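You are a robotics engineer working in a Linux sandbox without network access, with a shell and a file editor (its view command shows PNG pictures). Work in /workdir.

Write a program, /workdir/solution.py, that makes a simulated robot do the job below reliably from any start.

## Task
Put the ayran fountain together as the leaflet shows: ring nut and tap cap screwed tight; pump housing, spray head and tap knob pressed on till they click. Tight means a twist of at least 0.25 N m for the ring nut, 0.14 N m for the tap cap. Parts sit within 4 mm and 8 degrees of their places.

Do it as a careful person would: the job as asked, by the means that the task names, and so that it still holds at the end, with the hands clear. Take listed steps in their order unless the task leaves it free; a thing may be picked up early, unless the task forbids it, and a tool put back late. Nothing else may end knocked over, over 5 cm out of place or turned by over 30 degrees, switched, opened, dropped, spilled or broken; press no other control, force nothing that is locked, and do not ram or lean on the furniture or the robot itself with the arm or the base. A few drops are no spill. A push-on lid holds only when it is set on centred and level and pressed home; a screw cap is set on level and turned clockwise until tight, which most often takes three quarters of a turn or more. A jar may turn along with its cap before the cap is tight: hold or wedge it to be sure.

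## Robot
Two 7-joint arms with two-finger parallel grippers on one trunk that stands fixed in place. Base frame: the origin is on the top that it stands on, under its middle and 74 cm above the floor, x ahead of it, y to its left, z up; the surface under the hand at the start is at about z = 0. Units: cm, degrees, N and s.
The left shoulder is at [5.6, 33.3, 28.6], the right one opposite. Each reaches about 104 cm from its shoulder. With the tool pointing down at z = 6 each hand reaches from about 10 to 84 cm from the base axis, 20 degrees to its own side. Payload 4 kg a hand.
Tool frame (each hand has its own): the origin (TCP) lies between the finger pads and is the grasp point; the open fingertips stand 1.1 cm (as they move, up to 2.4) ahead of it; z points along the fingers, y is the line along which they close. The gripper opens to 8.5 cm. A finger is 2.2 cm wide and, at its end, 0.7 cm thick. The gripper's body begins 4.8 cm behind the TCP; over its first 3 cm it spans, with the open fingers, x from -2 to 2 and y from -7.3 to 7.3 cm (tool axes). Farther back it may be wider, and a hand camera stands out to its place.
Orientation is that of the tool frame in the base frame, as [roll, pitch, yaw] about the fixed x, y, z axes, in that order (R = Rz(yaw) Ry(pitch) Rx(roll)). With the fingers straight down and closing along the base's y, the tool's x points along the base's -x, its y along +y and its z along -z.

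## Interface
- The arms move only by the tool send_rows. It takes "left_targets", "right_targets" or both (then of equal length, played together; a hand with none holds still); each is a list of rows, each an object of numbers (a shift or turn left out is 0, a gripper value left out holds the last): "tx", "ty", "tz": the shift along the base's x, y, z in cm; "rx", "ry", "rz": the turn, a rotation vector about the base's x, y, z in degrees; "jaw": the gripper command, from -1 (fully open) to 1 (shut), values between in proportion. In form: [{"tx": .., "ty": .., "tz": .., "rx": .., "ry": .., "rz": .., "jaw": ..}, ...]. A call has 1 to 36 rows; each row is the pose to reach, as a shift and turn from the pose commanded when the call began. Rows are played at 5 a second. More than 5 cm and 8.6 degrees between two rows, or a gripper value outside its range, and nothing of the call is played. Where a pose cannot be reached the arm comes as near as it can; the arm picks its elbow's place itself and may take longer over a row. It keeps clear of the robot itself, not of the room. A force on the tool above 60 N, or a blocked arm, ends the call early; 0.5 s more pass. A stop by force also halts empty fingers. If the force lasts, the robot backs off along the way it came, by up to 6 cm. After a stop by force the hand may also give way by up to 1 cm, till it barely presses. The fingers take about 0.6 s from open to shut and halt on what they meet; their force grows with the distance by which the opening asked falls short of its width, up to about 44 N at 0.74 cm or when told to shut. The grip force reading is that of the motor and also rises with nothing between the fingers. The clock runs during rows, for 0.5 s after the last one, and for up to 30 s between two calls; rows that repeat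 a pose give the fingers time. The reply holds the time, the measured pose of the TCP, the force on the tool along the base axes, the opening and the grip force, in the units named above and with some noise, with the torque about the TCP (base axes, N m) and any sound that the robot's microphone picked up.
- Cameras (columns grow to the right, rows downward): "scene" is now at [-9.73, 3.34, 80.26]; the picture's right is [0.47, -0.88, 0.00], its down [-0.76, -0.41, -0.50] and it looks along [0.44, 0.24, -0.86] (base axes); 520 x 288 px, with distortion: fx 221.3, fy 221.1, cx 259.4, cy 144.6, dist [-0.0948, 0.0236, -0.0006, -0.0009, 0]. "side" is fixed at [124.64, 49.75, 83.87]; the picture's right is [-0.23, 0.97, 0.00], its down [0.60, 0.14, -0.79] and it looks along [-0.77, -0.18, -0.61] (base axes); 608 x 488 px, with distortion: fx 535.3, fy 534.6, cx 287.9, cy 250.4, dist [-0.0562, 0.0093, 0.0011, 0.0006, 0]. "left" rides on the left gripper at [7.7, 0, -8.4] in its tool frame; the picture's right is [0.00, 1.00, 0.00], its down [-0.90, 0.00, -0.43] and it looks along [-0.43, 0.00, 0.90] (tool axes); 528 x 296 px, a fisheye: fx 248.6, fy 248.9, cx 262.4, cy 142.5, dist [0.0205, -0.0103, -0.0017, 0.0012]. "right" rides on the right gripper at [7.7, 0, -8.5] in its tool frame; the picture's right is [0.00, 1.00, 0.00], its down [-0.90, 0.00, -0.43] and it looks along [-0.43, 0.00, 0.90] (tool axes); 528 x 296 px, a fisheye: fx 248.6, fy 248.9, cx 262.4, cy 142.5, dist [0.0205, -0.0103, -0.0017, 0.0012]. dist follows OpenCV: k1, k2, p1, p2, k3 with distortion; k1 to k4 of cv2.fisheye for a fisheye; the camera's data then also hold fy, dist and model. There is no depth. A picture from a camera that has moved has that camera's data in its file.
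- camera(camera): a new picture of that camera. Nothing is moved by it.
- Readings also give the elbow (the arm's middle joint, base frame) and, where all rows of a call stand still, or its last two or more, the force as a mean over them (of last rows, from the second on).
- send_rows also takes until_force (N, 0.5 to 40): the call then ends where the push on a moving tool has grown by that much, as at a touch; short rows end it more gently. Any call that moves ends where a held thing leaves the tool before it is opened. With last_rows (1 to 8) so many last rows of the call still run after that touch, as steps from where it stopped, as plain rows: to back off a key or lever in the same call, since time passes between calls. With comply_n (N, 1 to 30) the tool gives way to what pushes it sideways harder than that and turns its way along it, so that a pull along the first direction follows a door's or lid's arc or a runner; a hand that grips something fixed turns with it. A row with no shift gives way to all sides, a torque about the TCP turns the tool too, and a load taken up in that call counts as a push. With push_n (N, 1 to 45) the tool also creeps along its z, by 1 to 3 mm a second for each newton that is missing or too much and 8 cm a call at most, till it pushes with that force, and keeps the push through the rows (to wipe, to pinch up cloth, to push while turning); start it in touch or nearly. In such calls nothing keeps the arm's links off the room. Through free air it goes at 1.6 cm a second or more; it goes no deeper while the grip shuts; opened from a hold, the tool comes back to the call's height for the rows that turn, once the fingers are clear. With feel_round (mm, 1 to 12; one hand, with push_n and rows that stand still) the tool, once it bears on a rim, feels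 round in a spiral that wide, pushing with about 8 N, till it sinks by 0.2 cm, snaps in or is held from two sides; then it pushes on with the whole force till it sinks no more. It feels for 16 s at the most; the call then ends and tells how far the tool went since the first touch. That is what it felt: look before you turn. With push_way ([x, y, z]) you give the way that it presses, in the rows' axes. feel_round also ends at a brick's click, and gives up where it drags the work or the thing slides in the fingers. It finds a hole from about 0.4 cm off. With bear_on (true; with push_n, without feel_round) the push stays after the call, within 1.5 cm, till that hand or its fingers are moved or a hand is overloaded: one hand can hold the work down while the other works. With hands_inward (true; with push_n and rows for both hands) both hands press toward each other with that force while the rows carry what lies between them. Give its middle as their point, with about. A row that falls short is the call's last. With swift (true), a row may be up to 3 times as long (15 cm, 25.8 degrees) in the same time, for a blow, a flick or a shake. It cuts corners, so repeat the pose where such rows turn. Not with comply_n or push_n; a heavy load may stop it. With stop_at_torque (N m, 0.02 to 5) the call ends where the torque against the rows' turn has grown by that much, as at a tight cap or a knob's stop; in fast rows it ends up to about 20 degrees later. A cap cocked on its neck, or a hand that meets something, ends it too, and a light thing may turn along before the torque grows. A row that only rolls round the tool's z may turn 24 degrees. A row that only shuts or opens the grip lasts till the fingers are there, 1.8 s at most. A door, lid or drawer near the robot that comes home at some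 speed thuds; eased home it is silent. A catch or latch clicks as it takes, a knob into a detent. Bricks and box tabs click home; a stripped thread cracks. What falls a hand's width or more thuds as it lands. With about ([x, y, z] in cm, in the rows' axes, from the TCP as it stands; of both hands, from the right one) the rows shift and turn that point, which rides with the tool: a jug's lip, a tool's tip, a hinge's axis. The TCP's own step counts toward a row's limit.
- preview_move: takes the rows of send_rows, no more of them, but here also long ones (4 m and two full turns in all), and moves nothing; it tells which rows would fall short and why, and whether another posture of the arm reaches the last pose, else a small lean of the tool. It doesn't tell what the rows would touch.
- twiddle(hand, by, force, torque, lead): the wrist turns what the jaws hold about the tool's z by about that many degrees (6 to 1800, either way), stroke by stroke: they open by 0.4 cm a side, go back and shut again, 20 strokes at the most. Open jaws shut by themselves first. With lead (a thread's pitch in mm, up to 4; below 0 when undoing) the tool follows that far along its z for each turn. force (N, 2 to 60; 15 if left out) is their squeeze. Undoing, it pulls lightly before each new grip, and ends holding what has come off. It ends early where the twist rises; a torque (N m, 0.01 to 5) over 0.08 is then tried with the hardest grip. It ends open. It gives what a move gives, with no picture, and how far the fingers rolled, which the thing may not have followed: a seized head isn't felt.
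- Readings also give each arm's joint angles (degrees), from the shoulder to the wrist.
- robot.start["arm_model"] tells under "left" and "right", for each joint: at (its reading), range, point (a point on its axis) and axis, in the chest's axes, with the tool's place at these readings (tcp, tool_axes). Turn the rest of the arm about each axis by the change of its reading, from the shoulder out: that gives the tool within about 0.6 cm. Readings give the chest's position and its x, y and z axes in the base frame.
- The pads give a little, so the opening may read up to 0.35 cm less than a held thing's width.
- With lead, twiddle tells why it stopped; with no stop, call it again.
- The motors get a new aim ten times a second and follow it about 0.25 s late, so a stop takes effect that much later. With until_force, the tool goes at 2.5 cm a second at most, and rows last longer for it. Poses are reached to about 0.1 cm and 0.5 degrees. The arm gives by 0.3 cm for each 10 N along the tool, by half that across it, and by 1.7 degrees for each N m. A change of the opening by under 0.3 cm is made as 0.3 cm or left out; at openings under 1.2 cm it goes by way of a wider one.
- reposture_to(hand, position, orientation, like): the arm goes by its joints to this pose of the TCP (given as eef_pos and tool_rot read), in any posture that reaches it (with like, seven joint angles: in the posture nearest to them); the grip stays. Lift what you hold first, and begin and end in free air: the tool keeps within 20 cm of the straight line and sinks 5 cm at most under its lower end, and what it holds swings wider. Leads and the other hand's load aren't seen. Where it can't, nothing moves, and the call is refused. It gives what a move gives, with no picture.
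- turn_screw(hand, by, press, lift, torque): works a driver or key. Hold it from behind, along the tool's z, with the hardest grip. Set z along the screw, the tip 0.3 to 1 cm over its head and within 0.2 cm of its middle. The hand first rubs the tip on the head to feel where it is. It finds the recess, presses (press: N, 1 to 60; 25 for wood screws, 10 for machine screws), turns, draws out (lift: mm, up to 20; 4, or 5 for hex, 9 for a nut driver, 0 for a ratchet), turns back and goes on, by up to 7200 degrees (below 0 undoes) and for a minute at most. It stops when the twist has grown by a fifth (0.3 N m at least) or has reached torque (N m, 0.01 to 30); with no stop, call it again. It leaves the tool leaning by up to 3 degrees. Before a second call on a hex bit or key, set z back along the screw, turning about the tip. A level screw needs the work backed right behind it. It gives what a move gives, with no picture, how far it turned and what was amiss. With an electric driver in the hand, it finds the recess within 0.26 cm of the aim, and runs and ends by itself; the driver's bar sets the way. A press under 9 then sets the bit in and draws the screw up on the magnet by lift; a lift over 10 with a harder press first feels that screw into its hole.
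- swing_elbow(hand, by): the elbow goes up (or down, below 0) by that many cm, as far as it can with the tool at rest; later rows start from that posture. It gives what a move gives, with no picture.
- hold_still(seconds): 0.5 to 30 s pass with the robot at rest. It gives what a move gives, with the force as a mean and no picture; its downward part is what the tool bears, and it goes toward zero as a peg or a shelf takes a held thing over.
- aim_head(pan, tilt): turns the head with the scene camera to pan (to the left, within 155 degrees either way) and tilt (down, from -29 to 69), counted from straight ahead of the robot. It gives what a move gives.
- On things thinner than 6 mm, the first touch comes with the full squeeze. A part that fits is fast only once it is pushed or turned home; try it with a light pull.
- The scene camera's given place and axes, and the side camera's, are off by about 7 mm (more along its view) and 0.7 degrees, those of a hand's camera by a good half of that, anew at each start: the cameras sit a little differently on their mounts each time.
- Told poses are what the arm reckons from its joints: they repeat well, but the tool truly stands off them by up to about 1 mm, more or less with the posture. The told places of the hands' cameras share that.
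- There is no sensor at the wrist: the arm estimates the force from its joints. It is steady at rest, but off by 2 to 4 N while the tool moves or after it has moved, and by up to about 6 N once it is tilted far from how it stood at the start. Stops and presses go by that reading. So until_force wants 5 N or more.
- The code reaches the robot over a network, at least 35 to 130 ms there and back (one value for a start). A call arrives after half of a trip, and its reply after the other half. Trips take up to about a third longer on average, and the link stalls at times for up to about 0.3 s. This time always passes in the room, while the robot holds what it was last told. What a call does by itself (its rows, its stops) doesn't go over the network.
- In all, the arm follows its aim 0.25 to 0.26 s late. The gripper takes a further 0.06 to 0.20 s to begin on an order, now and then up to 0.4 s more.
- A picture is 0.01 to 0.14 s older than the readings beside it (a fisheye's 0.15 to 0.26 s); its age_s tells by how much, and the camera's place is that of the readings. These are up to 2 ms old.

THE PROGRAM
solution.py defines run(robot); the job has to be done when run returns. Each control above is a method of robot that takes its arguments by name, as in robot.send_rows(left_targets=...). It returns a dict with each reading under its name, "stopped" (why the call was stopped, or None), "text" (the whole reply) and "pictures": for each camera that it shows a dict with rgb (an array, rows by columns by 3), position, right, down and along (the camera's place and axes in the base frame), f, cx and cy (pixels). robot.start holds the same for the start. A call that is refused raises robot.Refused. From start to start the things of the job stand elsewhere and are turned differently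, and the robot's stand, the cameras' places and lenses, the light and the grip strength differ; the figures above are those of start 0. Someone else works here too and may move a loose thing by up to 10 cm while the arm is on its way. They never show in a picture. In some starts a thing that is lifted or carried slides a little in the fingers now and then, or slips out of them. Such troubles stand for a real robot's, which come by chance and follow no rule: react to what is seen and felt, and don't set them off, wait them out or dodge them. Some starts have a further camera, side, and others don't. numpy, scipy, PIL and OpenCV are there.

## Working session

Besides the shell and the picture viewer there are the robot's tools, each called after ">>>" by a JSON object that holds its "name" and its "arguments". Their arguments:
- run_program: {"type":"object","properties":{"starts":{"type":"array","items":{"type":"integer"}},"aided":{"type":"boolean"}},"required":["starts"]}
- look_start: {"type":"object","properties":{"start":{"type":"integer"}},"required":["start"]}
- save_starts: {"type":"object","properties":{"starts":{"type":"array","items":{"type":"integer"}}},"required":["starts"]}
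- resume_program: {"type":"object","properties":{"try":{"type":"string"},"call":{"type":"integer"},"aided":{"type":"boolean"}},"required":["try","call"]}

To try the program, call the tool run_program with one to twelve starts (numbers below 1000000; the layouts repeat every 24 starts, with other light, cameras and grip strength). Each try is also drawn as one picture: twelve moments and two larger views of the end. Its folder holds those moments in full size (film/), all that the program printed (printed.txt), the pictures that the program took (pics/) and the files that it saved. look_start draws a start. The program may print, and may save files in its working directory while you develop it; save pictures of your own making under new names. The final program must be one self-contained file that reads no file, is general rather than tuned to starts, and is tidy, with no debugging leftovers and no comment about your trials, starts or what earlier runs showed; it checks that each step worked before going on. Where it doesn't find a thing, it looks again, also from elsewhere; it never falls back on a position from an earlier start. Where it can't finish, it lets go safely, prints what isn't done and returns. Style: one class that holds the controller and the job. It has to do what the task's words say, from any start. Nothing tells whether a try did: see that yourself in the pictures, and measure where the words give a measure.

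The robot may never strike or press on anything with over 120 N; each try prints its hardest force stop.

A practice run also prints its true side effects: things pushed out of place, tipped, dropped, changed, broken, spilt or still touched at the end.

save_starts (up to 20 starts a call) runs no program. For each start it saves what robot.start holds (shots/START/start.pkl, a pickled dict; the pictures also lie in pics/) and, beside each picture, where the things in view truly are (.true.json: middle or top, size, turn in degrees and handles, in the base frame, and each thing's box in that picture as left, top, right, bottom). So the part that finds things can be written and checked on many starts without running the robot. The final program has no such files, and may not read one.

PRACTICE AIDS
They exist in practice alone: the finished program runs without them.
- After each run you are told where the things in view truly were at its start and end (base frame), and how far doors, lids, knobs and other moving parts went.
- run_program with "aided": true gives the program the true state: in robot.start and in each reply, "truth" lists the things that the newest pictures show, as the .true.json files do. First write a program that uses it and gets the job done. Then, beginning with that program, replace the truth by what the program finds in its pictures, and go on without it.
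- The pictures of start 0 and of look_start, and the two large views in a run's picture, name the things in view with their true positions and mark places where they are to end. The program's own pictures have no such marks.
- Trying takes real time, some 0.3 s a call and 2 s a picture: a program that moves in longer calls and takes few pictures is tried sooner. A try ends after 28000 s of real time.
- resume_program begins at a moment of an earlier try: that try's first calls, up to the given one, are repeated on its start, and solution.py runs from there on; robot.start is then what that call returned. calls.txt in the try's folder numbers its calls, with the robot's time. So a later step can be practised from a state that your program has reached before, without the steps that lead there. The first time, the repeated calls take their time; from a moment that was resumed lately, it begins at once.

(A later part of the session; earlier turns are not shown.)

```bash
cd /workdir; cat src/e_motion* src/g_run.py dev/debug.py
```

```text
    # ------------------------------------------------------------------ moving

    def call(self, control, **arguments):
        reply = getattr(self.robot, control)(**arguments)
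        self.now = {**self.now, **reply}
        self.heard += str(reply.get('heard', ''))
        if 'left the tool' in (reply['stopped'] or ''):
            raise RuntimeError('it slipped out of the fingers')
        return reply

    def hand(self, side='left'):
        return pose(self.now[f'{side}_eef_pos'], *self.now[f'{side}_tool_rot'][::-1]) @ pose(pitch=180)

    def here(self, side='left'):
        return stance(self.hand(side), side, self.now[f'{side}_joint angles'])

    def look(self):
        picture = self.call('camera', camera='left')['pictures']['left']
        return self.view_of(picture, self.hand(), self.now['left_width'])

    @staticmethod
    def rows(start, frames, width=None):
        turns = Rotation.from_matrix(frames[:, :3, :3] @ start[:3, :3].T).as_rotvec(degrees=True)
        jaw = {} if width is None else {'jaw': 1 - 2 * width / WIDE}
        return [dict(zip(('tx', 'ty', 'tz', 'rx', 'ry', 'rz'), row), **jaw)
                for row in np.c_[frames[:, :3, 3] - start[:3, 3], turns].tolist()]

    def follow(self, frames, side='left', width=None, touch=None):
        """Takes a hand through poses. With touch (N) it stops at that push and returns True."""
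        options, size = ({'until_force': touch}, 36) if touch else ({}, 20)
        frames = frames if touch else np.concatenate([frames, frames[[-1, -1]]])
        for piece in np.array_split(frames, -(-len(frames) // size)):
            stopped = self.call('send_rows', **{f'{side}_targets': self.rows(self.hand(side), piece, width)}, **options)['stopped']
            if stopped and touch:
                return True
            if stopped or np.linalg.norm((self.hand(side) - piece[-1])[:3, 3]) > 1.5:
                raise RuntimeError(f'the {side} hand did not get where it was sent')
        return False

    def glide(self, goal, step=2.0, side='left', **options):
        """Moves a hand in a straight line, by step cm a row."""
        return self.follow(paced([[self.here(side), stance(goal, side)]], step), side, **options)

    def set_jaws(self, width, sides=('left',)):
        self.call('send_rows', **{f'{side}_targets': [{'jaw': max(1 - 2 * width / WIDE, -1)}] * 4 for side in sides})

    def gaps(self, hands, spheres, skip=()):
        """For each pose of a hand, the distance from each of its spheres to what stands around."""
        points = spheres[:, :3] @ hands[:, :3, :3].transpose(0, 2, 1) + hands[:, None, :3, 3]
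        return np.min([self.room(points, skip), gap(ROBOT, points), gap(LEAFLET, points - [self.hindmost, 0, 0])], 0) - spheres[:, 3]

    @staticmethod
    def bulk(width, name=None, grasp=None):
        """The spheres that cover a hand and the part that it holds."""
        load = into_base(grasp, skin(SHAPES[name])) if name else np.empty((0, 3))
        return np.vstack([hand_spheres(width), np.c_[load, np.zeros(len(load))]])

    def awkwardness(self, hands, spheres, side='left', skip=(), backs=(0, 3, 7, 12)):
        """How hard each pose is to come to along the hand's z, for what stands around and for the joints."""
        crowding = [np.exp(-self.gaps(hands @ pose(back * UP), spheres, skip) / 0.35).sum(1) for back in backs]
        return np.sum(crowding, 0) + strain(hands, side) + strain(hands @ pose(backs[-1] * UP), side) + (joints(hands, side)[:, 6] / 400) ** 2

    def travel(self, goal, side='left', width=None):
        """Takes a hand to a pose by the shortest way that keeps well clear of everything."""
        start, end = self.here(side), stance(goal, side)
        spheres = self.bulk(max(width or 0, self.now[f'{side}_width']), *(self.held.name, self.held.grasp) if self.held else ())
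        ways = []
        for leave, arrive, bulge in product((0, 4, 9, 15, 22, 30), (0, 4, 9, 15, 22, 30), (0, 0.35)):
            middle = arc(backed(start, leave), backed(end, arrive), bulge, side)
            ways.append([[start, middle[0]]] * (leave > 0) + [middle] + [[middle[-1], end]] * (arrive > 0))
        best, best_cost = None, np.inf
        for hands, legs in sorted(((paced(legs, 1.5), legs) for legs in ways), key=lambda way: len(way[0])):
            if len(hands) >= best_cost:
                break
            cost = len(hands) + (100 * np.exp(-self.gaps(hands, spheres).min(1) / 0.6) + 5 * strain(hands, side)).sum()
            if cost < best_cost:
                best, best_cost = legs, cost
        self.note('travel', side, end.round(1), 'cost', round(best_cost), 'gap', self.gaps(paced(best, 1.5), spheres).min().round(1))
        self.follow(paced(best, 3.0 if self.held else 4.5), side, width)
        if abs(self.now[f'{side}_joint angles'][2]) > 20 and self.gaps(goal[None], spheres).min() > 3:
            self.raise_elbow(goal, side)

    def raise_elbow(self, goal, side):
        """Brings the elbow, which drifts aside on long ways, back up."""
        try:
            self.call('reposture_to', hand=side, position=goal[:3, 3].tolist(), like=joints(goal, side).tolist(),
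                      orientation=angles(goal @ pose(pitch=180))[::-1].tolist())
        except self.robot.Refused:
            return
        self.glide(goal, side=side)

    def look_from(self, goal, width=None):
        self.travel(goal, width=width)
        return self.look()

    def tour(self, hands):
        """The views from those of these poses that the left hand can take with ease."""
        easy = self.awkwardness(np.array(hands), hand_spheres(WIDE), backs=(0,)) < 2
        return [self.look_from(hand, WIDE) for hand in np.array(hands)[easy]]


def run(robot):
    FountainJob(robot).run()


import pickle, time, traceback
np.set_printoptions(suppress=True, linewidth=200)
NAMES = {'fountain': 'ayran fountain', 'tray': 'drip tray', 'grid': 'drip grid', 'gasket': 'basin gasket', 'basin': 'copper basin', 'impeller': 'impeller', 'riser': 'riser tube', 'dish': 'froth dish', 'piston': 'tap piston', 'nut': 'ring nut', 'housing': 'pump housing', 'head': 'spray head', 'cap': 'tap cap', 'knob': 'tap knob', 'block': 'drying block'}


LOG = open('log.txt', 'w', buffering=1)


def print(*a, **k):
    __import__('builtins').print(*a, file=LOG)


class Debug(FountainJob):
    def __init__(self, robot):
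        super().__init__(robot)
        self.truth, self.count, self.calls, self.stage, self.inhand = {}, 0, 0, 'survey', None
        self.learn(robot.start)

    def learn(self, r):
        t = r.get('truth')
        for x in (t['things'] if isinstance(t, dict) else t or []):
            old = self.truth.get(x['name'])
            short = [k for k, v in NAMES.items() if v == x['name']]
            if old and short and np.linalg.norm(np.subtract(old['centre'], x['centre'])) > 0.4 and short[0] != self.stage:
                print(f'[{self.calls}] MOVED', x['name'], old['centre'], x['centre'], x['tilt'])
            self.truth[x['name']] = x

    def true(self, n):
        t = self.truth.get(NAMES[n])
        if t is None: return None
        f = t['yaw'] - 90
        return np.array([*t['centre'][:2], t['foot_top_z'][0]]) - heading(f) * {'fountain': 4.5, 'basin': 2.7}.get(n, 0), t['yaw'] - 90, t['tilt']

    def err(self, n, F):
        t = self.true(n)
        if t is None: return ''
        return f"err {(F[:3, 3] - t[0]).round(2)}" + (f" yaw {(angles(F)[0] - t[1] + 90) % 180 - 90:.1f}" if n in TURNS else '') + (f' tilt {t[2]}' if t[2] else '')

    def call(self, control, **a):
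        self.calls += 1
        r = getattr(self.robot, control)(**a)
        self.learn(r)
        if (r['stopped'] and 'as much as was asked' not in r['stopped']) or r.get('heard'):
            print(f'[{self.calls}] {control} stopped:', r['stopped'], '| heard', r.get('heard'))
        for l in r['text'].split('\n'):
            if 'reach' in l or 'short' in l: print(f'[{self.calls}]   >', l)
        robot, self.robot = self.robot, SimpleNamespace(**{control: lambda **k: r})
        try: return super().call(control, **a)
        finally: self.robot = robot

    def view_of(self, picture, hand, width):
        self.count += 1
        p = dict(picture); p.update(tcp=self.now['left_eef_pos'], rpy=self.now['left_tool_rot'], width=width, q=self.now['left_joint angles'],
                                    truth=dict(self.truth), mount=self.mount, things=dict(self.things), held=self.held and (self.held.name, self.held.grasp, self.held.origin), placed=list(self.placed), table=self.table)
        pickle.dump(p, open(f'p{self.count:03d}_{self.stage}.pkl', 'wb'))
        v = super().view_of(picture, hand, width); v.number = self.count
        return v

    def fit_part(self, name):
        if name in getattr(self, 'skip', ()): return
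        self.stage = name
        print(f'[{self.calls}] ==== {name} t={self.now["clock"]}')
        return super().fit_part(name)

    def say(self, words):
        self.look()
        print(f'[{self.calls}] SAY', words, '| widths', self.now['left_width'], self.now['right_width'], 'hand', self.here().round(1), 'true', self.true(self.stage) if self.stage in NAMES else '')

    def find(self, names, views):
        r = super().find(names, views)
        for n in names:
            print(f'[{self.calls}] found', n, *((self.things[n][:2, 3].round(1), self.err(n, self.things[n])) if n in self.things else ('NOT',)))
        return r

    def note(self, what, *w):
        head = f'[{self.calls}] {what}'
        if what == 'calibrated': print(head, round(w[0], 2), self.err('fountain', self.things['fountain']), self.mount[:3, 3].round(2), angles(self.mount).round(2))
        elif what == 'sighted': print(head, w[0], f'p{self.count} sup {w[2]:.2f} shift', w[3], self.err(w[0], w[1]))
        elif what in ('gripped', 'lifted', 'hover'):
            t = self.true(w[0])
            self.look(); t = self.true(w[0])
            belief = self.held.grasp[:3, 3].round(2) if self.held else ''
            print(head, w[0], f'p{self.count} w {self.now["left_width"]} stance', self.here().round(1), 'belief', belief, *(('true', into_frame(self.hand(), t[0]).round(2), 'tilt', t[2]) if t else ()),
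                  *(('to seat', (t[0] - w[1][:3, 3]).round(2), 'to axis', (t[0] - self.true('fountain')[0])[:2].round(2)) if t and what == 'hover' else ()), 'F', self.now['left_contact_force'])
        elif what == 'set': print(head, w[0], round(w[1], 2), 'true', self.true(w[0]))
        else: print(head, *w)


def run(robot):
    job = Debug(robot)
    if 'STATE' in globals():
        d = pickle.loads(STATE); job.things, job.mount, job.table, job.placed = d['things'], d['mount'], d['table'], d['placed']
        job.hindmost = min(f[0, 3] for f in job.things.values()); job.survey = lambda: None
        if d['held']: job.held = SimpleNamespace(name=d['held'][0], grasp=d['held'][1], origin=d['held'][2], goals={'left': d['held'][2] @ np.linalg.inv(d['held'][1])})
        for n in list(STEPS):
            if n not in DO: job.skip = getattr(job, 'skip', ()) + (n,)
    try: job.run()
    except Exception:
        print(traceback.format_exc()[-700:]); job.look()
    print('END', job.now['clock'], job.calls, job.placed)
    f = job.true('fountain')
    if f:
        for n in STEPS:
            t = job.true(n)
            if t: print('  final', n, into_frame(pose(f[0], f[1]), t[0]).round(2), 'tilt', t[2], *((round(t[1] - f[1], 1),) if n in TURNS else ()))
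```

```bash
cd /workdir; cat src/f_job*
```

```text
    # ------------------------------------------------------------------ getting the lie of the table

    def survey(self):
        """Finds the fountain, the camera's seat on the hand, and all the parts."""
        self.travel(pose(*PARKED), 'right')
        views, missing = [], list(BLOTS)
        for points in SURVEYS:
            views += self.tour([pose((x, y, 36), yaw) for x, y, yaw in points])
            self.learn_table_colour(views)
            if 'fountain' in missing and not self.find(['fountain'], views):
                self.circle_fountain(views)
            missing = self.find([name for name in missing if name not in self.things], views)
            if not missing:
                break
        if 'fountain' in missing:
            raise RuntimeError('the fountain is nowhere to be seen')
        self.hindmost = min(frame[0, 3] for name, frame in self.things.items())

    def circle_fountain(self, views):
        around = ((1, 3, 26, -270), (9, 0, 28, -270), (5, -6, 25, -180), (2, 8, 33, -180), (9, -2, 27, -90), (1, -4, 29, -90))
        close = self.tour([pose(self.things['fountain'][:3, 3] + place[:3], place[3]) for place in around])
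        support = self.calibrate(close + self.best_views('fountain', self.things['fountain'], views, 2))
        self.note('calibrated', support)
        if support < 0.5:
            del self.things['fountain']

    def find_again(self, name, views=()):
        """Looks for a thing that is not where it was: first around there, then all over the table."""
        name = 'block' if name in ('riser', 'piston') else name
        near = self.things.get(name, self.hand())[:3, 3] * [1, 1, 0]
        views, before = list(views), dict(self.things)
        rounds = [[(*near[:2] + 6 * heading(yaw)[:2], yaw) for yaw in (-90, -270)], *SURVEYS]
        for points in rounds:
            self.things = dict(before)
            views += self.tour([pose((x, y, 36), yaw) for x, y, yaw in points])
            if not self.find([name], views):
                return
        raise RuntimeError('it is nowhere to be seen')

    def sighted(self, name, frame, views, solids=None, roam=1.0):
        """A thing's pose near the one expected, or None if the views don't show it there."""
        seen, support = self.settle(name, frame, views, roam, solids)
        self.note('sighted', name, seen, support, (seen - frame)[:2, 3].round(2))
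        return seen if support > 0.4 else None

    # ------------------------------------------------------------------ taking a part and setting it on

    def seat(self, name):
        """Where a part is to stand, at the table's height."""
        frame = self.things[STEPS[name].onto] @ pose((AHEAD.get(name, 0), 0, 0))
        return pose(frame[:3, 3] * [1, 1, 0], angles(frame)[0])

    def plan(self, name):
        """The easiest way to hold a part: the hand's pose in the part's frame, and the part's turns at both ends."""
        grip, step = GRIPS[name], STEPS[name]
        turns = pose(yaw=np.arange(0, 360, 180 if name in TURNS else 15))
        plans, passed = [], (name, step.onto) if step.onto in ('riser', 'piston') else (name,)
        for lean, way in product({0, grip.lean / 2, -grip.lean / 2, grip.lean, -grip.lean}, (1, -1) if grip.aside else (0,)):
            height = grip.height + FINGER / 2 * abs(np.sin(np.radians(lean)))
            hold = pose((0, way * grip.aside, height), pitch=lean) @ pose(tip_reach(grip.width) * UP)
            spheres = np.vstack([hand_spheres(grip.opening), hand_spheres(grip.width)])
            take = self.awkwardness(self.things[name] @ turns @ hold, spheres, skip=(name,))
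            put = self.awkwardness(self.seat(name) @ pose(step.rest * UP) @ turns @ hold, spheres, skip=passed)
            plans.append((take.min() + put.min() + abs(lean) * (0.3 if grip.height < 0.5 else 0.03), hold, turns[take.argmin()], turns[put.argmin()]))
        best = min(plans, key=lambda plan: plan[0])
        self.note('plan', name, np.round([plan[0] for plan in plans], 1), angles(best[1]).round())
        return best[1:]

    def take(self, name):
        """Picks a part up, and returns the turn with which it is to be set on."""
        grip = GRIPS[name]
        top = max(solid.z1 for solid in SHAPES[name])
        for _ in range(4):
            hold, turn, final_turn = self.plan(name)
            back = pose(max(top + 2.5, 6.5 - self.things[name][2, 3]) * UP - grip.height * UP)
            view = self.look_from(self.things[name] @ turn @ hold @ back, grip.opening)
            seen = self.sighted(name, self.things[name], [view])
            if seen is None:
                self.find_again(name, [view])
                continue
            moved, self.things[name] = np.linalg.norm((seen - self.things[name])[:3, 3]), seen
            if moved < 0.6:
                break
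        else:
            raise RuntimeError('it would not stay in sight')
        goal = self.things[name] @ turn @ hold
        self.glide(goal @ pose((top - grip.height + 1.0) * UP))
        self.close_on(name, self.things[name] @ turn, {'left': goal})
        self.glide(pose(3.0 * UP) @ self.hand(), 1.0)
        self.note('lifted', name)
        self.glide(self.hand() @ pose(5 * UP))
        return final_turn

    def close_on(self, name, origin, goals):
        """Lowers open hands round a part that stands at origin, sees that it is still there, and grips it."""
        for side, goal in goals.items():
            if self.glide(goal, 0.5, side, touch=8):
                raise RuntimeError('the fingers met something on their way to it')
            self.glide(goal, side=side)
        seen = self.sighted(name, origin, [self.look()])
        if seen is None or np.linalg.norm((seen - origin)[:3, 3]) > 0.6:
            raise RuntimeError('it is not between the fingers')
        self.set_jaws(0, goals)
        if not all(self.grips(name, side) for side in goals):
            raise RuntimeError('the fingers did not close on it')
        del self.things[name]
        self.heard = ''
        self.held = SimpleNamespace(name=name, origin=origin, goals=goals, grasp=np.linalg.inv(self.hand()) @ origin)
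        self.note('gripped', name)

    def grips(self, name, side):
        """Whether a hand's opening is that of a grip on this part."""
        return max(GRIPS[name].width - 0.7, 0.15) < self.now[f'{side}_width'] < GRIPS[name].width + 0.3

    def load(self):
        return self.hand() @ self.held.grasp

    def carry(self, goal, step=2.0, touch=None):
        """Takes the held part to a pose in a straight line. With touch (N) it stops at that push."""
        if len(self.held.goals) == 1:
            return self.glide(goal @ np.linalg.inv(self.held.grasp), step, touch=touch)
        frames = paced([[np.r_[frame[:3, 3], angles(frame)] for frame in (self.load(), goal)]], step)
        for piece in np.array_split(frames, -(-len(frames) // 34)):
            rows = self.rows(self.load(), piece if touch else np.concatenate([piece, piece[[-1, -1]]]))
            if self.call('send_rows', left_targets=rows, right_targets=rows, about=(self.load() - self.hand('right'))[:3, 3].tolist(),
                         **({'until_force': touch} if touch else {}))['stopped']:
                if not touch:
                    raise RuntimeError('the hands did not get where they were sent')
                return True
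        return False

    def hover(self, goal):
        """Brings the held part from above to a pose in free air."""
        if len(self.held.goals) == 1:
            self.travel(goal @ np.linalg.inv(self.held.grasp) @ pose(3 * UP))
        else:
            for frame in (self.load(), goal):
                self.carry(pose((STEPS['basin'].entry + 2 - frame[2, 3]) * UP) @ frame)
        self.carry(goal)
        self.note('hover', self.held.name, goal)

    def line_up(self):
        """Sees the held part over the fountain, both in one picture, which tells best how they stand to each other."""
        view, load = self.look(), self.load()

        def placing(x, view=None):
            return pose(x[:3]) @ load @ pose((0, 0, 0), 0, *x[3:]), self.mount
        x, support = self.fit(self.held.name, [view], placing, (1, 1, 1, 10, 10), roam=0.6)
        fountain = self.sighted('fountain', self.things['fountain'], [view], roam=0.4)
        self.note('line up', x.round(2), round(support, 2))
        if fountain is None or support < 0.5:
            raise RuntimeError('it is not over its seat')
        self.held.grasp = np.linalg.inv(self.hand()) @ placing(x)[0]
        self.things['fountain'][:3, 3] = fountain[:3, 3]

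    def lower(self, goal):
        """Lowers the held part till it bears, feels round if that is too soon, and tells whether it got to the goal."""
        self.carry(pose(-0.4 * UP) @ goal, 0.2, touch=7)
        leeway = 0.3 if len(self.held.goals) == 1 else 1.0
        if self.load()[2, 3] > goal[2, 3] + leeway and len(self.held.goals) == 1:
            self.note('feel', self.held.name, self.load()[2, 3])
            if self.call('send_rows', left_targets=[{}] * 2, push_n=9, feel_round=6, push_way=[0, 0, -1])['stopped']:
                leeway = 1.0  # it is in, and may have slid in the fingers
            self.carry(pose((goal[2, 3] - 0.4 - self.load()[2, 3]) * UP) @ self.load(), 0.2, touch=7)
        self.note('set', self.held.name, self.load()[2, 3])
        return self.load()[2, 3] < goal[2, 3] + leeway

    def put(self, name, turn):
        """Sets the held part on its seat and lets go of it."""
        step = STEPS[name]
        above = turn @ pose((step.entry + 1.5) * UP)
        self.hover(self.seat(name) @ above)
        if name == 'gasket':
            self.line_up()
            self.carry(self.seat(name) @ above)
            self.note('hover', name, self.seat(name) @ above)
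        seat = self.seat(name) @ turn
        seated = self.lower(seat @ pose(step.rest * UP))
        if seated and name == 'piston':
            self.carry(pose((step.home - 0.3 - self.load()[2, 3]) * UP) @ self.load(), 0.3, touch=25)
            seated = self.load()[2, 3] < step.home + 2
        if not seated:
            self.carry(self.seat(name) @ above, 1.0)
            raise RuntimeError('it would not go on')
        self.placed.append(name)
        self.let_go(seat @ pose(min(self.load()[2, 3], step.rest) * UP))

    def let_go(self, place):
        held, self.things[self.held.name], self.held = self.held, place, None
        self.open_and_rise(GRIPS[held.name].width + 1.0, held.goals)

    def open_and_rise(self, width, sides):
        self.set_jaws(width, sides)
        for side in sides:
            self.glide(self.hand(side) @ pose(5 * UP), 1.0, side)
        if 'right' in sides:
            self.travel(pose(*PARKED), 'right')

    # ------------------------------------------------------------------ the basin

    def handle_holds(self, frames, side):
        """How hard it is for a hand to hold its handle of the basin at these poses, either way round, and those holds."""
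        grip = GRIPS['basin']
        holds = pose((0, SIDES[side] * grip.aside, grip.height + tip_reach(grip.width)), [-90, 90])
        costs = [self.awkwardness(frames @ hold, self.bulk(grip.opening), side, ('basin',), (0, 5)) for hold in holds]
        return np.transpose(costs) + [0, 0.5], holds

    def grip_basin(self, sides, goal):
        """Grips the basin with these hands, each the way round that is easiest here and at the goal."""
        basin, goals = self.things['basin'], {}
        for side in sides:
            costs, holds = self.handle_holds(np.array([basin, goal]), side)
            goals[side] = basin @ holds[costs.sum(0).argmin()]
            self.travel(goals[side] @ pose(5 * UP), side, GRIPS['basin'].opening)
        self.close_on('basin', basin, goals)

    def handier_place(self):
        """A pose near the basin's own at which both arms reach its handles much better, if there is one."""
        moves = np.array(list(product((0, 3, 6, -3), (0, 3, 6, -3, -6), (0, 15, 30, -15, -30))))
        frames = self.things['basin'] @ pose(moves * [1, 1, 0], moves[:, 2])
        costs = sum(self.handle_holds(frames, side)[0].min(1) for side in SIDES)
        costs += np.exp(-self.gaps(frames, self.bulk(0, 'basin', np.eye(4))[len(hand_spheres(0)):], ('basin',)).min(1) / 0.5) * 20
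        costs += np.linalg.norm(moves * [1, 1, 0.2], axis=1) / 2
        self.note('handier', moves[costs.argmin()], costs[0].round(1), costs.min().round(1))
        return frames[costs.argmin()] if costs.min() < costs[0] - 1 else None

    def take_basin(self):
        """Picks the basin up with both hands, after the left has drawn it to where the right can reach it."""
        for _ in range(4):
            views = self.tour(self.things['basin'] @ pose([(3, 4, 20), (3, -4, 20), (0, 0, 22)], [-270, -90, -180]))
            seen = self.sighted('basin', self.things['basin'], views)
            if seen is None:
                self.find_again('basin', views)
                continue
            self.things['basin'] = seen
            handier = self.handier_place()
            if handier is None:
                break
            self.grip_basin(['left'], handier)
            self.carry(handier, 0.5)
            self.let_go(handier)
        else:
            raise RuntimeError('it would not stay in sight and reach')
        self.grip_basin(SIDES, self.seat('basin') @ pose(STEPS['basin'].rest * UP))
        self.carry(seen @ pose(2 * UP), 0.5)
        self.note('lifted', 'basin')
        return np.eye(4)

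    # ------------------------------------------------------------------ making a part fast

    def over(self, name, height, width, turn=0):
        """The easiest pose of an upright hand, turned by about that much, with its fingertips that high over a part's foot."""
        yaws = np.arange(0, 360, 15)
        hands = pose(self.things[name][:3, 3] + (height + tip_reach(width)) * UP, yaws)
        costs = self.awkwardness(hands, self.bulk(width), skip=(name,), backs=(0, 5))
        turns = abs((yaws - angles(self.hand())[0] + 180) % 360 - 180)
        return hands[(costs + abs(turns - turn) / 200).argmin()]

    def screw(self, name):
        """Turns a part clockwise till it is tight."""
        grip, (twist, squeeze, lead) = GRIPS[name], SCREWS[name]
        goal = self.over(name, grip.height, grip.width)
        self.travel(goal @ pose(4 * UP), width=grip.width + 0.8)
        if self.glide(goal, 0.4, touch=8):
            raise RuntimeError('the fingers met something on their way to it')
        for _ in range(6):
            reply = self.call('twiddle', hand='left', by=720, force=squeeze, torque=twist, lead=lead)
            self.note('twiddle', name, reply['stopped'], reply.get('fingers rolled'), reply.get('strokes'), self.here().round(2))
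            if 'torque asked for' in (reply['stopped'] or ''):
                break
            self.glide(pose((*goal[:2, 3], self.hand()[2, 3]), angles(self.hand())[0]))
        else:
            raise RuntimeError('it did not get tight')
        self.glide(self.hand() @ pose(4 * UP), 1.0)

    def press(self, name):
        """Presses a part home with the fingertips, each push harder and across the last, and feels that it is there."""
        step = STEPS[name]
        for count, force in enumerate(CLICK_PUSHES if name in CLICKS else PUSHES):
            goal = self.over(name, step.felt, step.apart, 90 if count else 0)
            self.travel(goal @ pose(2.5 * UP), width=step.apart)
            deep = pose((step.home - self.things[name][2, 3] - 2.0) * UP) @ goal
            for push in (7, force):
                self.glide(deep, 0.2, touch=push)
                height = self.hand()[2, 3] - tip_reach(self.now['left_width']) - step.felt
                self.note('pressed', name, push, round(height - step.home, 2), self.heard, self.now['left_width'])
                if height < step.home + 0.2 and self.clicked(name):
                    break
            self.glide(goal @ pose(2.5 * UP), 1.0, width=step.apart + 0.8)
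            if height < step.home + 0.2 and self.clicked(name):
                return
        raise RuntimeError('it would not go home')

    def clicked(self, name):
        """Whether a part that has to click has done so, and has not sprung off since."""
        return name not in CLICKS or self.heard.rfind('snap') > self.heard.rfind('pop')

    def confirm(self, name):
        """Sees that a part stands in its place."""
        step = STEPS[name]
        expected = self.seat(name) @ pose(step.home * UP)
        self.things[name] = expected
        if name == 'basin':
            views = self.tour(expected @ pose([(3, 0, 15), (12, 0, 12)], [-90, -180]))
        elif name in TURNS:
            views = [self.look_from(self.hand() @ pose(4 * UP))]
        else:
            top = max(solid.z1 for solid in SHAPES[name])
            views = [self.look_from(self.over(name, max(top, step.entry - step.home) + 3, 4), 4)]
        seen = self.sighted(name, expected, views, roam=0.5)
        if seen is None or np.linalg.norm((seen - expected)[:3, 3]) > 0.5:
            raise RuntimeError('it does not stand in its place')
        self.things[name] = seen

    # ------------------------------------------------------------------ the job

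    def free_hands(self):
        """Sets down what the hands hold, where it came from, and draws them back empty."""
        held = self.held
        if held and all(self.grips(held.name, side) for side in held.goals):
            self.hover(held.origin @ pose(4 * UP))
            self.lower(held.origin)
            self.let_go(held.origin)
        elif held:
            self.held = None
            for side in sorted(held.goals, key=lambda side: self.grips(held.name, side)):
                if self.grips(held.name, side):
                    self.glide(pose((self.hand(side) - held.goals[side])[2, 3] * UP) @ held.goals[side], 1.0, side)
                    self.glide(held.goals[side], 0.4, side, touch=20)
                self.open_and_rise(GRIPS[held.name].opening, [side])
        else:
            for side in SIDES:
                if self.hand(side)[2, 3] < 36:
                    self.open_and_rise(max(self.now[f'{side}_width'], 0) + 0.8, [side])

    def fit_part(self, name):
        """Does one step of the leaflet."""
        if name not in self.placed:
            if name not in self.things:
                self.find_again(name)
            self.put(name, self.take_basin() if name == 'basin' else self.take(name))
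        if name in SCREWS:
            self.screw(name)
        if STEPS[name].felt:
            self.press(name)
        self.confirm(name)

    def persist(self, step, *arguments):
        """Does a step, afresh each time that something goes wrong, and tells whether it got done."""
        for attempt in range(ATTEMPTS):
            try:
                if attempt:
                    self.free_hands()
                step(*arguments)
                return True
            except (RuntimeError, self.robot.Refused) as trouble:
                self.say(': '.join([*arguments, str(trouble)]))
        return False

    def say(self, words):
        print(words)

    def run(self):
        left = list(STEPS)
        if self.persist(self.survey):
            while left and self.persist(self.fit_part, left[0]):
                left.pop(0)
        self.persist(self.free_hands)
        print('Not done: ' + ', '.join(left) if left else 'The fountain is put together.')
```

```bash
cd /workdir; ls dev runs | head -120; cat dev/off.py dev/lie.py dev/xd.py dev/drop.py dev/dry.py dev/state.py
```

```text
dev:
ba.py
base.py
blot.py
cam.py
data.py
debug.py
dif.py
dif2.py
dig.py
drop.py
dry.py
h.py
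inh2.py
inhand.py
lie.py
lie2.py
meas.py
mk.sh
off.py
shp.py
state.py
tune.py
v1.py
x1.py
x2.py
x3.py
x4.py
x5.py
xd.py
xg.py
xg.sh

runs:
003_start0
004_start7
005_start7
006_start7
007_start7
008_start7
009_start7
010_start7
011_start7
012_start7
013_start7
014_start7
015_start7
016_start7
017_start7
018_start102
018_start106
018_start111
018_start119
018_start96
018_start97
019_start7
020_start7
021_start7
022_start7
023_start100
023_start101
023_start104
023_start105
023_start106
023_start119
023_start96
023_start97
023_start98
023_start99
024_start105
024_start126
024_start131
025_start126
025_start132
025_start133
026_start132
027_start132
028_start126
028_start132
028_start251
028_start253
028_start254
028_start255
028_start256
028_start257
028_start258
028_start259
028_start260
028_start261
029_start251
029_start254
029_start255
029_start260
030_start251
030_start255
030_start260
031_start251
032_start255
032_start256
032_start257
032_start260
import sys, glob, pickle, time, importlib
import numpy as np, cv2
np.set_printoptions(suppress=True, linewidth=160)
import os
def build(extra=()):
    parts = ['a_head', 'b_class', 'c_vision', 'd_find', 'e_motion', 'f_job']
    src = ''
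    for p in parts:
        f = f'/workdir/src/{p}.py'
        if os.path.exists(f): src += open(f).read()
    return src
exec(compile(build(), 'built', 'exec'))
NAMES = {'fountain': 'ayran fountain', 'tray': 'drip tray', 'grid': 'drip grid', 'gasket': 'basin gasket', 'basin': 'copper basin', 'impeller': 'impeller', 'riser': 'riser tube', 'dish': 'froth dish', 'piston': 'tap piston', 'nut': 'ring nut', 'housing': 'pump housing', 'head': 'spray head', 'cap': 'tap cap', 'knob': 'tap knob', 'block': 'drying block'}
def true_pose(T, n):
    t = T.get(NAMES[n])
    if t is None: return None
    f = t['yaw'] - 90 if n != 'block' else t['yaw'] - 90
    c = np.array([*t['centre'][:2], t['foot_top_z'][0]]) - heading(f) * {'fountain': 4.5, 'basin': 2.7}.get(n, 0)
    return pose(c, f)
class Fake:
    start = {}
    class Refused(Exception): pass
def job():
    return FountainJob(Fake())
def mount_of(x):
    m = np.eye(4); m[:3, :3] = Rotation.from_rotvec(x[3:6], degrees=True).as_matrix(); m[:3, 3] = x[:3]; return m
def load(j, pat):
    o = []
    for f in sorted(glob.glob(f'/workdir/runs/{pat}*.pkl')):
        p = pickle.load(open(f, 'rb'))
        if 'tcp' not in p: continue
        H = pose(p['tcp'], *p['rpy'][::-1]) @ pose(pitch=180)
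        if 'mount' in p: j.mount = p['mount']
        v = j.view_of(p, H, p['width']); v.d = p; v.rgb = p['rgb']; v.name = f.split('/')[-1][:-4]; v.run = f.split('/')[-2]; o.append(v)
    return o
def overlay(j, v, n, F, half=None, size=300, gain=1, dots=True, solids=None, centre=None, label=''):
    pts, px, nr = j.edges_in(v, n, F, solids)
    allp = j.project(v, into_base(F, outline(solids or SHAPES[n], into_frame(F, j.eye(v)), 0.3)[:, :3]))
    u = (allp.min(0) + allp.max(0)) / 2 if centre is None else j.project(v, into_base(F, centre))
    half = half or (allp.max(0) - allp.min(0)).max() / 2 + 8
    sc = size / 2 / half; x0, y0 = u - half
    im = cv2.warpAffine(v.rgb[..., ::-1].copy(), np.array([[sc, 0, -x0 * sc], [0, sc, -y0 * sc]]), (size, size), flags=cv2.INTER_CUBIC)
    if gain != 1: im = (255 * (im / 255.) ** (1 / gain)).astype(np.uint8)
    if dots:
        for q in (px - [x0, y0]) * sc: cv2.circle(im, (int(round(q[0] * 4)), int(round(q[1] * 4))), 4, (0, 255, 0), -1, cv2.LINE_AA, 2)
    cv2.putText(im, label or v.name[1:].replace('_left', ''), (3, 11), 0, 0.38, (0, 255, 255), 1)
    return im
def save(ims, cols, f='/workdir/tmp/m.png'):
    ims = list(ims); H = max(i.shape[0] for i in ims); W = max(i.shape[1] for i in ims)
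    ims = [cv2.copyMakeBorder(i, 0, H - i.shape[0], 0, W - i.shape[1], 0) for i in ims]
    while len(ims) % cols: ims.append(np.zeros_like(ims[0]))
    cv2.imwrite(f, np.vstack([np.hstack(ims[r:r + cols]) for r in range(0, len(ims), cols)]))
from off import *
def centre(n,F): 
    p=into_base(F,[0,0,max(s.z1 for s in SHAPES[n])/2]); return p
rng=np.random.default_rng(0)
for run in sorted(glob.glob('/workdir/runs/'+(sys.argv[2] if sys.argv[2:] else '03[12]*'))):
    run=run.split('/')[-1]
    for n in sys.argv[1].split():
        j=job(); vs=load(j,run+'/p*_near'+n)
        if not vs: continue
        t=vs[-1].d['truth'][NAMES[n]]; c=np.array(t['centre'])
        if not 0<c[2]<4: continue
        j.things={}; L=[]; j.note=lambda *w: L.append(w[1]); t0=time.time()
        F,s=j.lie(n,c*[1,1,0]+[*rng.normal(0,0.3,2),0],vs,(0,)*(n not in RODS)+FALLS[n].tilts)
        print(run[-3:],n,'true',t['tilt'],'got',round(tilt_of(F)),'OK ' if abs(t['tilt']-tilt_of(F))<8 else 'BAD',(centre(n,F)-c).round(2),' '.join(f'{a}:{b:.2f}/{e}' for a,b,e in L[-1]),f'{time.time()-t0:.1f}s')


def run(robot):
    try: go(robot)
    except Exception: print(traceback.format_exc())


def go(robot):
    j = Debug(robot); rng = np.random.default_rng(int(robot.start['pictures']['left']['rgb'].sum()) % 9999)
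    j.survey(); note = j.note; j.note = lambda *a: None
    j.seat = lambda n: j.things['fountain'] @ pose((18, 0, 10))
    names = ['tray', 'grid', 'nut', 'impeller', 'housing', 'dish', 'head', 'cap', 'knob', 'riser', 'piston']
    for n in names:
        j.stage = n
        try:
            j.take(n)
            o = j.held.origin[:3, 3] * [1, 1, 0]
            if n in ('riser', 'piston'): o = o + [11, rng.uniform(-2, 8), 0]
            if n == 'tray': o = np.array([48, 6, 0])
            if n == 'grid': o = np.array([46, 47, 0])
            pitch = rng.choice([30, 50, 60])
            hands = pose(o + (13 if n in ('riser', 'piston') else 11) * UP, np.arange(0, 360, 20), pitch)
            j.travel(hands[j.awkwardness(hands, j.bulk(5, n, j.held.grasp)).argmin()])
            try: j.set_jaws(GRIPS[n].width + 2.0)
            except RuntimeError: pass
            j.held = None
            j.call('hold_still', seconds=1.5)
            j.travel(pose(o + 24 * UP, -180), width=WIDE); j.look()
            j.things[n] = pose(np.array(j.truth[NAMES[n]]['centre']) * [1, 1, 0] - 8 * UP * (n in ('riser', 'piston')))
            print('DROP', n, pitch, o.round(1), j.truth[NAMES[n]])
        except RuntimeError as e:
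            print('SAY', n, e); j.held = None; j.glide(pose(8 * UP) @ j.hand(), width=WIDE)
    j.stage = 'tour'
    j.tour([pose((x, y, 36), yaw) for x, y, yaw in SURVEYS[0]])
    for n in names:
        j.stage = 'near' + n
        c = np.array(j.truth[NAMES[n]]['centre']) * [1, 1, 0]
        try:
            j.tour([pose(c + 20 * UP + 2 * heading(yaw), yaw) for yaw in (-90, -270)])
        except RuntimeError as e: print(e)
        print('REST', n, j.truth[NAMES[n]])


class Drop(Debug):
    """dev only: lets each part fall once, to try the recovery."""
    def note(self, what, *w):
        super().note(what, *w)
        done = self.__dict__.setdefault('dropped', set())
        rng = self.__dict__.setdefault('rng', np.random.default_rng(int(self.robot.start['pictures']['left']['rgb'].sum()) % 9999))
        if what == 'lifted' and w[0] not in done and w[0] in DROPS:
            done.add(w[0]); h = rng.uniform(1, 7)
            self.carry(pose(h * UP) @ self.load())
            side = 'right' if w[0] == 'basin' and rng.random() < 0.5 else 'left'
            print('SAY dropping', w[0], round(self.load()[2, 3], 1), side)
            try: self.call('send_rows', **{side + '_targets': [{'jaw': 1 - 2 * (GRIPS[w[0]].width + 0.5) / WIDE}] * 5})
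            except RuntimeError: pass
            raise RuntimeError('dropped')


Debug = Drop
from off import *
import json, warnings
class Kin:
    class Refused(Exception): pass
    def __init__(s, st):
        s.H={h:pose(st[h+'_eef_pos'],*st[h+'_tool_rot'][::-1])@pose(pitch=180) for h in SIDES}; s.w={'left':8.5,'right':8.5}; s.t=0; s.n=0; s.grip=0; s.start=s.r()
    def r(s,**k):
        o={'stopped':None,'clock':s.t}
        for h,H in s.H.items():
            o[h+'_eef_pos']=H[:3,3].tolist(); o[h+'_tool_rot']=angles(H@pose(pitch=180))[::-1].tolist(); o[h+'_width']=s.w[h]; o[h+'_joint angles']=joints(H,h).tolist()
        s.n+=1
        return {**o,**k}
    def send_rows(s,about=(0,0,0),**k):
        piv=s.H['right'][:3,3]+about
        for h in SIDES:
            rows=k.get(h+'_targets')
            if not rows: continue
            assert len(rows)<=36
            H0=s.H[h]; prev=H0
            for r in rows:
                H=H0.copy(); R=Rotation.from_rotvec([r.get(a,0) for a in('rx','ry','rz')],degrees=True).as_matrix(); H[:3,:3]=R@H0[:3,:3]
                p=piv if np.any(about) else H0[:3,3]
                H[:3,3]=p+R@(H0[:3,3]-p)+[r.get(a,0) for a in('tx','ty','tz')]
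                assert np.linalg.norm((H-prev)[:3,3])<5 and np.degrees(Rotation.from_matrix(H[:3,:3]@prev[:3,:3].T).magnitude())<8.6
                prev=H
                if 'jaw' in r: s.w[h]=(1-r['jaw'])*4.25 or s.grip
            s.H[h]=prev; s.t+=0.2*len(rows)+.5
        return s.r(heard='snap')
    def twiddle(s,**k): return s.r(stopped='torque asked for')
class Dry(FountainJob):
    def look(s): return None
    def seen_in_hand(s,*a): return s.held.seen
    def has_slid(s,v): return False
    def say(s,w): raise Exception(w)
    def note(s,what,*w):
        if what=='travel' and (w[-1]<1.0 or w[3]>150): print('   ',s.stage,what,*w)
        if what=='handier' and w[1]>2: print('   ',what,*w)
        if what=='plan' and (w[1].min()>dict(gasket=23,nut=4,cap=4,grid=4).get(w[0],3) or s.verbose): print('   ',what,*w)
    def sighted(s,name,frame,views,**k):
        if not len(views): print('   no views',name)
        return frame
    def learn_table_colour(s,v): s.nv=len(v)
    def calibrate(s,v): s.nc=len(v); return 1
    def best_views(s,*a): return []
    def find(s,names,views):
        for n in names:
            for m in ([n,'riser','piston'] if n=='block' else [n]): s.things[m]=true_pose(s.T,m)
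        return []
    def follow(s,frames,side='left',width=None,touch=None):
        st=strain(frames,side).max()
        if st>3: print('   ',s.stage,'strain',side,round(st,1),joints(frames[strain(frames,side).argmax()],side).round())
        return super().follow(frames,side,width,touch)
    def fit_part(s,name):
        s.stage=name; s.robot.grip=GRIPS[name].width; super().fit_part(name)
    def press(s,name): s.robot.grip=0; super().press(name)
for k in (map(int,sys.argv[1:]) if sys.argv[1:] else range(24)):
    T={}
    for f in glob.glob(f'/workdir/shots/{k}/pics/*.true.json'):
        for t in json.load(open(f))['things']: T[t['name']]=t
    rb=Kin(pickle.load(open(f'/workdir/shots/{k}/start.pkl','rb'))); j=Dry(rb); j.T=T; j.stage='survey'; j.limit=3; j.verbose=len(sys.argv)==2
    print('layout',k); t=time.time(); j.run(); print('  time',round(rb.t),'calls',rb.n,'cpu',round(time.time()-t),'views',j.nv,j.nc)
# state.py RUN/pNNN "parts to do": appends a saved state to the debug build, for resume_program
import sys, glob, pickle
d=pickle.load(open(glob.glob(f'/workdir/runs/{sys.argv[1]}*.pkl')[0],'rb'))
open('/workdir/solution.py','a').write(f"\nSTATE = {pickle.dumps({k:d[k] for k in ('things','mount','table','placed','held')})!r}\nDO = {sys.argv[2].split()!r}\n")
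```

```bash
cd /workdir; for d in runs/023* runs/024* runs/025* runs/028* runs/029* runs/03*; do echo "$d: $(grep -h -E 'MOVED|====' $d/log.txt | grep -B1 MOVED | grep -v '^--' | head -4 | cut -c1-110 | tr '\n' '|')"; done; grep -n -A12 '==== piston' runs/028_start254/log.txt | cut -c1-200; grep -h 'set piston\|pressed piston' runs/028*/log.txt | cut -c1-100
```

```text
runs/023_start100: 
runs/023_start101: 
runs/023_start104: 
runs/023_start105: 
runs/023_start106: 
runs/023_start119: 
runs/023_start96: 
runs/023_start97: 
runs/023_start98: 
runs/023_start99: 
runs/024_start105: 
runs/024_start126: 
runs/024_start131: 
runs/025_start126: 
runs/025_start132: 
runs/025_start133: 
runs/028_start126: 
runs/028_start132: 
runs/028_start251: 
runs/028_start253: [46] ==== tray t=77.8|[47] MOVED ayran fountain [29.3, 26.2, 9.4] [34.7, 22.9, 9.4] 0|[58] MOVED ayran fountain [34.7, 22.9, 9.4] [32.0, 19.7, 9.4] 0|[66] ==== tray t=125.0|
runs/028_start254: [329] ==== piston t=751.5|[346] MOVED ayran fountain [31.4, 26.8, 9.4] [33.9, 26.7, 11.6] 11|[346] MOVED drip tray [41.8, 26.9, 2.3] [45.4, 27.1, 6.7] 11|[346] MOVED drip grid [41.8, 26.8, 3.6] [45.1, 26.9, 8.0] 11|
runs/028_start255: 
runs/028_start256: 
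runs/028_start257: 
runs/028_start258: 
runs/028_start259: 
runs/028_start260: 
runs/028_start261: 
runs/029_start251: 
runs/029_start254: 
runs/029_start255: 
runs/029_start260: 
runs/030_start251: 
runs/030_start255: 
runs/030_start260: [53] MOVED copper basin [32.4, -5.4, 3.0] [31.8, -5.6, 3.0] 0|
runs/031_start251: [166] MOVED froth dish [25.5, 66.0, 1.7] [25.6, 65.5, 1.7] 0|[180] MOVED pump housing [42.4, 67.9, 3.4] [41.4, 67.3, 3.7] 46|[181] MOVED pump housing [41.4, 67.3, 3.7] [42.6, 67.6, 2.6] 0|
runs/032_start255: [76] MOVED impeller [38.3, 61.2, 0.9] [38.0, 63.2, 0.9] 0|[76] MOVED ring nut [39.9, 54.0, 0.8] [36.5, 58.1, 0.8] 0|[147] MOVED pump housing [40.1, 70.5, 2.6] [45.2, 75.6, 2.6] 0|[248] MOVED pump housing [51.4, 78.4, 2.6] [52.1, 79.6, 2.6] 0|
runs/032_start256: [43] MOVED ayran fountain [32.6, 24.8, 9.4] [27.6, 18.1, 9.4] 0|[73] MOVED ring nut [38.1, 53.3, 0.8] [33.3, 55.1, 0.8] 0|[170] MOVED pump housing [41.1, 81.7, 2.6] [43.8, 84.0, 2.6] 0|[219] MOVED ring nut [38.4, 53.3, 1.8] [34.7, 52.3, 0.8] 0|
runs/032_start257: [73] MOVED impeller [38.5, 62.4, 0.9] [38.1, 66.7, 0.9] 0|[73] MOVED ring nut [39.5, 55.5, 0.8] [36.6, 59.2, 0.8] 0|[237] MOVED basin gasket [37.7, 44.5, 0.4] [37.6, 46.6, 0.4] 0|[237] MOVED impeller [31.9, 43.3, 0.9] [30.5, 41.4, 0.9] 0|
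runs/032_start260: [144] MOVED pump housing [27.8, 74.6, 3.5] [27.0, 74.8, 2.6] 0|[150] MOVED pump housing [27.0, 74.8, 2.6] [27.5, 74.9, 2.6] 0|
224:[329] ==== piston t=751.5
225-[329] plan piston [ 0.  12.1  0.6  0.7  1.2] [0. 0. 0.]
226-[329] travel left [  26.4   50.    13.6 -134.1    0.     0. ] cost 33 gap 3.2
227-[331] sighted piston p86 sup 0.94 shift [-0.05 -0.03] err [-0.01 -0.12  0.  ]
228-[335] sighted piston p87 sup 0.85 shift [0.03 0.01] err [ 0.03 -0.11  0.  ]
229-[336] gripped piston p88 w 0.85 stance [  26.4   50.     9.  -134.1    0.1   -0.2] belief [ 0.03  0.01 -8.47] true [-0.06 -0.07 -8.47] tilt 0 F [-0.1, 1.3, 0.1]
230-[338] lifted piston p89 w 0.85 stance [  26.3   50.    12.  -134.1    0.2   -0.2] belief [ 0.03  0.01 -8.47] true [-0.1  -0.01 -8.48] tilt 0 F [-0.4, 1.8, 0.3]
231-[340] travel left [  41.7   26.9   33.  -193.6    0.1   -0.2] cost 24 gap 3.3
232-[342] hover piston p90 w 0.85 stance [  41.7   27.    30.1 -193.7    0.4   -0.1] belief [ 0.03  0.01 -8.47] true [-0.04 -0.04 -8.41] tilt 0 to seat [0.1  0.05 0.15] to axis [14.9   0.28] F [-0.1, 
233-[344] set piston 19.66 true (array([41.8, 27. , 19.7]), -76.0, 1)
234-[346] MOVED ayran fountain [31.4, 26.8, 9.4] [33.9, 26.7, 11.6] 11
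235-[346] MOVED drip tray [41.8, 26.9, 2.3] [45.4, 27.1, 6.7] 11
236-[346] MOVED drip grid [41.8, 26.8, 3.6] [45.1, 26.9, 8.0] 11
--
261:[351] ==== piston t=785.3
262-[351] travel left [ 26.5  41.2  36.  -90.    0.    0. ] cost 9 gap 8.8
263-[353] travel left [  26.5   53.2   36.  -270.     0.     0. ] cost 23 gap 10.3
264-[356]    cand block [25.6 48.4] 0.91 0.87
265-[356]    whiteness [0. 0.]
266-[356] found block [25.6 48.4] err [ 0.04 -0.05  0.  ] yaw -0.5
267-[356] plan piston [ 1.3 17.6  0.6  1.1  1.2] [  0. -20.   0.]
268-[356] travel left [  27.3   47.2   13.6 -137.5  -20.     0. ] cost 20 gap 3.6
269-[357] MOVED spray head [32.6, 34.5, 30.0] [32.9, 34.2, 30.1] 1
270-[358] sighted piston p95 sup 0.26 shift [0.62 0.57] err [-18.46   3.03 -16.9 ] tilt 2
271-[358] travel left [ 25.6  42.4  36.  -90.    0.    0. ] cost 17 gap 4.4
272-[359] MOVED ayran fountain [36.3, 37.1, 9.4] [36.3, 36.4, 9.4] 0
273-[359] MOVED drip tray [44.5, 43.3, 2.4] [44.4, 42.6, 2.3] 0
--
331:[387] ==== piston t=857.1
332-[387] plan piston [ 1.3 17.6  0.6  1.1  1.2] [  0. -20.   0.]
333-[387] travel left [  27.3   47.2   13.6 -137.3  -20.     0. ] cost 20 gap 3.7
334-[389] sighted piston p108 sup 0.25 shift [0.61 0.6 ] err [-17.94   3.24 -16.8 ] tilt 3
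335-[389] travel left [ 25.7  42.3  36.  -90.    0.    0. ] cost 17 gap 4.0
336-[390] MOVED riser tube [29.7, 40.5, 23.3] [31.7, 35.9, 24.9] 18
337-[390] MOVED froth dish [29.5, 40.9, 23.5] [31.7, 36.1, 25.3] 18
338-[390] MOVED pump housing [31.4, 36.2, 20.0] [32.3, 34.3, 19.4] 14
339-[390] MOVED spray head [28.0, 44.8, 26.3] [31.1, 37.6, 30.0] 24
340-[391] travel left [  25.7   54.3   36.  -270.     0.     0. ] cost 23 gap 10.4
341-[396]    cand block [25.6 48.4] 0.93 0.98
342-[396]    whiteness [0.00102596 0.        ]
343-[396] found block [25.6 48.3] err [ 0.05 -0.07  0.  ] yaw -0.3
--
376:[422] ==== piston t=925.6
377-[422] plan piston [ 0.  12.4  0.6  0.7  1.2] [0. 0. 0.]
378-[422] travel left [  25.8   51.2   13.6 -137.3    0.     0. ] cost 19 gap 5.1
379-[424] sighted piston p121 sup 0.35 shift [0.25 0.23] err [-17.47   8.28 -16.8 ] tilt 3
380-[424] travel left [ 25.7  42.4  36.  -90.    0.    0. ] cost 17 gap 5.5
381-[426] travel left [  25.7   54.4   36.  -270.     0.     0. ] cost 23 gap 10.3
382-[429]    cand block [25.6 48.4] 0.93 0.99
383-[429]    whiteness [0. 0.]
384-[429] found block [25.6 48.3] err [ 0.04 -0.09  0.  ] yaw -0.2
385-[429] plan piston [ 1.3 17.7  0.6  1.1  1.2] [  0. -20.   0.]
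386-[429] travel left [  27.3   47.2   13.6 -137.2  -20.     0. ] cost 20 gap 3.6
387-[431] sighted piston p124 sup 0.24 shift [0.59 0.67] err [-17.38   3.08 -16.8 ] tilt 3
388-[431] travel left [ 25.6  42.3  36.  -90.    0.    0. ] cost 17 gap 4.0
--
426:[453] ==== piston t=986.0
427-[453] plan piston [ 1.3 18.   0.6  1.3  1.2] [  0. -20.   0.]
428-[453] travel left [  27.    47.3   13.6 -139.2  -20.     0. ] cost 20 gap 3.5
429-[455] sighted piston p134 sup 0.21 shift [0.56 0.58] err [-14.95   2.5  -16.8 ] tilt 3
430-[455] travel left [ 25.4  42.5  36.  -90.    0.    0. ] cost 19 gap 3.2
431-[456] MOVED ayran fountain [34.0, 36.1, 9.4] [34.5, 35.3, 10.3] 8
432-[456] MOVED drip tray [40.8, 43.7, 2.3] [40.3, 43.8, 3.3] 8
433-[456] MOVED drip grid [40.8, 43.4, 3.6] [40.4, 43.4, 4.6] 8
434-[456] MOVED basin gasket [31.1, 32.7, 13.9] [32.2, 31.5, 14.8] 8
435-[456] MOVED copper basin [32.8, 34.7, 17.3] [34.2, 33.2, 18.2] 8
436-[456] MOVED impeller [31.0, 32.7, 17.8] [32.6, 31.1, 18.6] 8
437-[456] MOVED ring nut [31.0, 32.7, 15.5] [32.3, 31.3, 16.3] 8
438-[456] MOVED pump housing [35.3, 29.0, 17.3] [36.9, 27.7, 17.4] 8
[394] set piston 19.87 true (array([41.2,  2.8, 19.7]), -42.0, 0)
[399] pressed piston 7 0.27  0.0
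[400] pressed piston 12 0.23  0.0
[403] pressed piston 7 0.22  0.0
[404] pressed piston 14 0.22  0.0
[407] pressed piston 7 0.23  0.0
[408] pressed piston 20 0.22  0.0
[411] pressed piston 7 0.23  0.0
[412] pressed piston 30 0.05  0.0
[508] set piston 19.74 true (array([41. , 30.1, 19.7]), -43.0, 0)
[513] pressed piston 7 0.36  0.0
[514] pressed piston 12 0.2  0.0
[344] set piston 19.66 true (array([41.8, 27. , 19.7]), -76.0, 1)
[323] set piston 19.51 true (array([41.4, 23.4, 19.5]), 31.0, 1)
[328] pressed piston 7 0.1  0.0
[349] set piston 19.67 true (array([43. , 24.7, 19.7]), -46.0, 0)
[354] pressed piston 7 0.38  0.0
[355] pressed piston 12 0.38  0.0
[358] pressed piston 7 0.36  0.0
[359] pressed piston 14 0.36  0.0
[362] pressed piston 7 0.37  0.0
[363] pressed piston 20 0.04  0.0
[343] set piston 19.3 true (array([48.9, 24.4, 19.3]), -32.0, 0)
[348] pressed piston 7 -0.03  0.0
[343] set piston 19.69 true (array([46.6, 26.5, 19.7]), -38.0, 0)
[348] pressed piston 7 0.37  0.0
[349] pressed piston 12 0.35  0.0
[352] pressed piston 7 0.35  0.0
[353] pressed piston 14 0.35  0.0
[356] pressed piston 7 0.36  0.0
[357] pressed piston 20 0.03  0.0
[334] set piston 19.3 true (array([43. , 23.9, 19.3]), -73.0, 0)
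[339] pressed piston 7 0.03  0.0
[344] set piston 19.57 true (array([42.5, 23.5, 19.6]), 19.0, 0)
[349] pressed piston 7 0.02  0.0
[389] set piston 19.69 true (array([45.8, 29.1, 19.7]), -65.0, 0)
[394] pressed piston 7 0.33  0.0
[395] pressed piston 12 0.32  0.0
[398] pressed piston 7 0.31  0.0
[399] pressed piston 14 0.27  0.0
[402] pressed piston 7 0.28  0.0
[403] pressed piston 20 0.07  0.0
```

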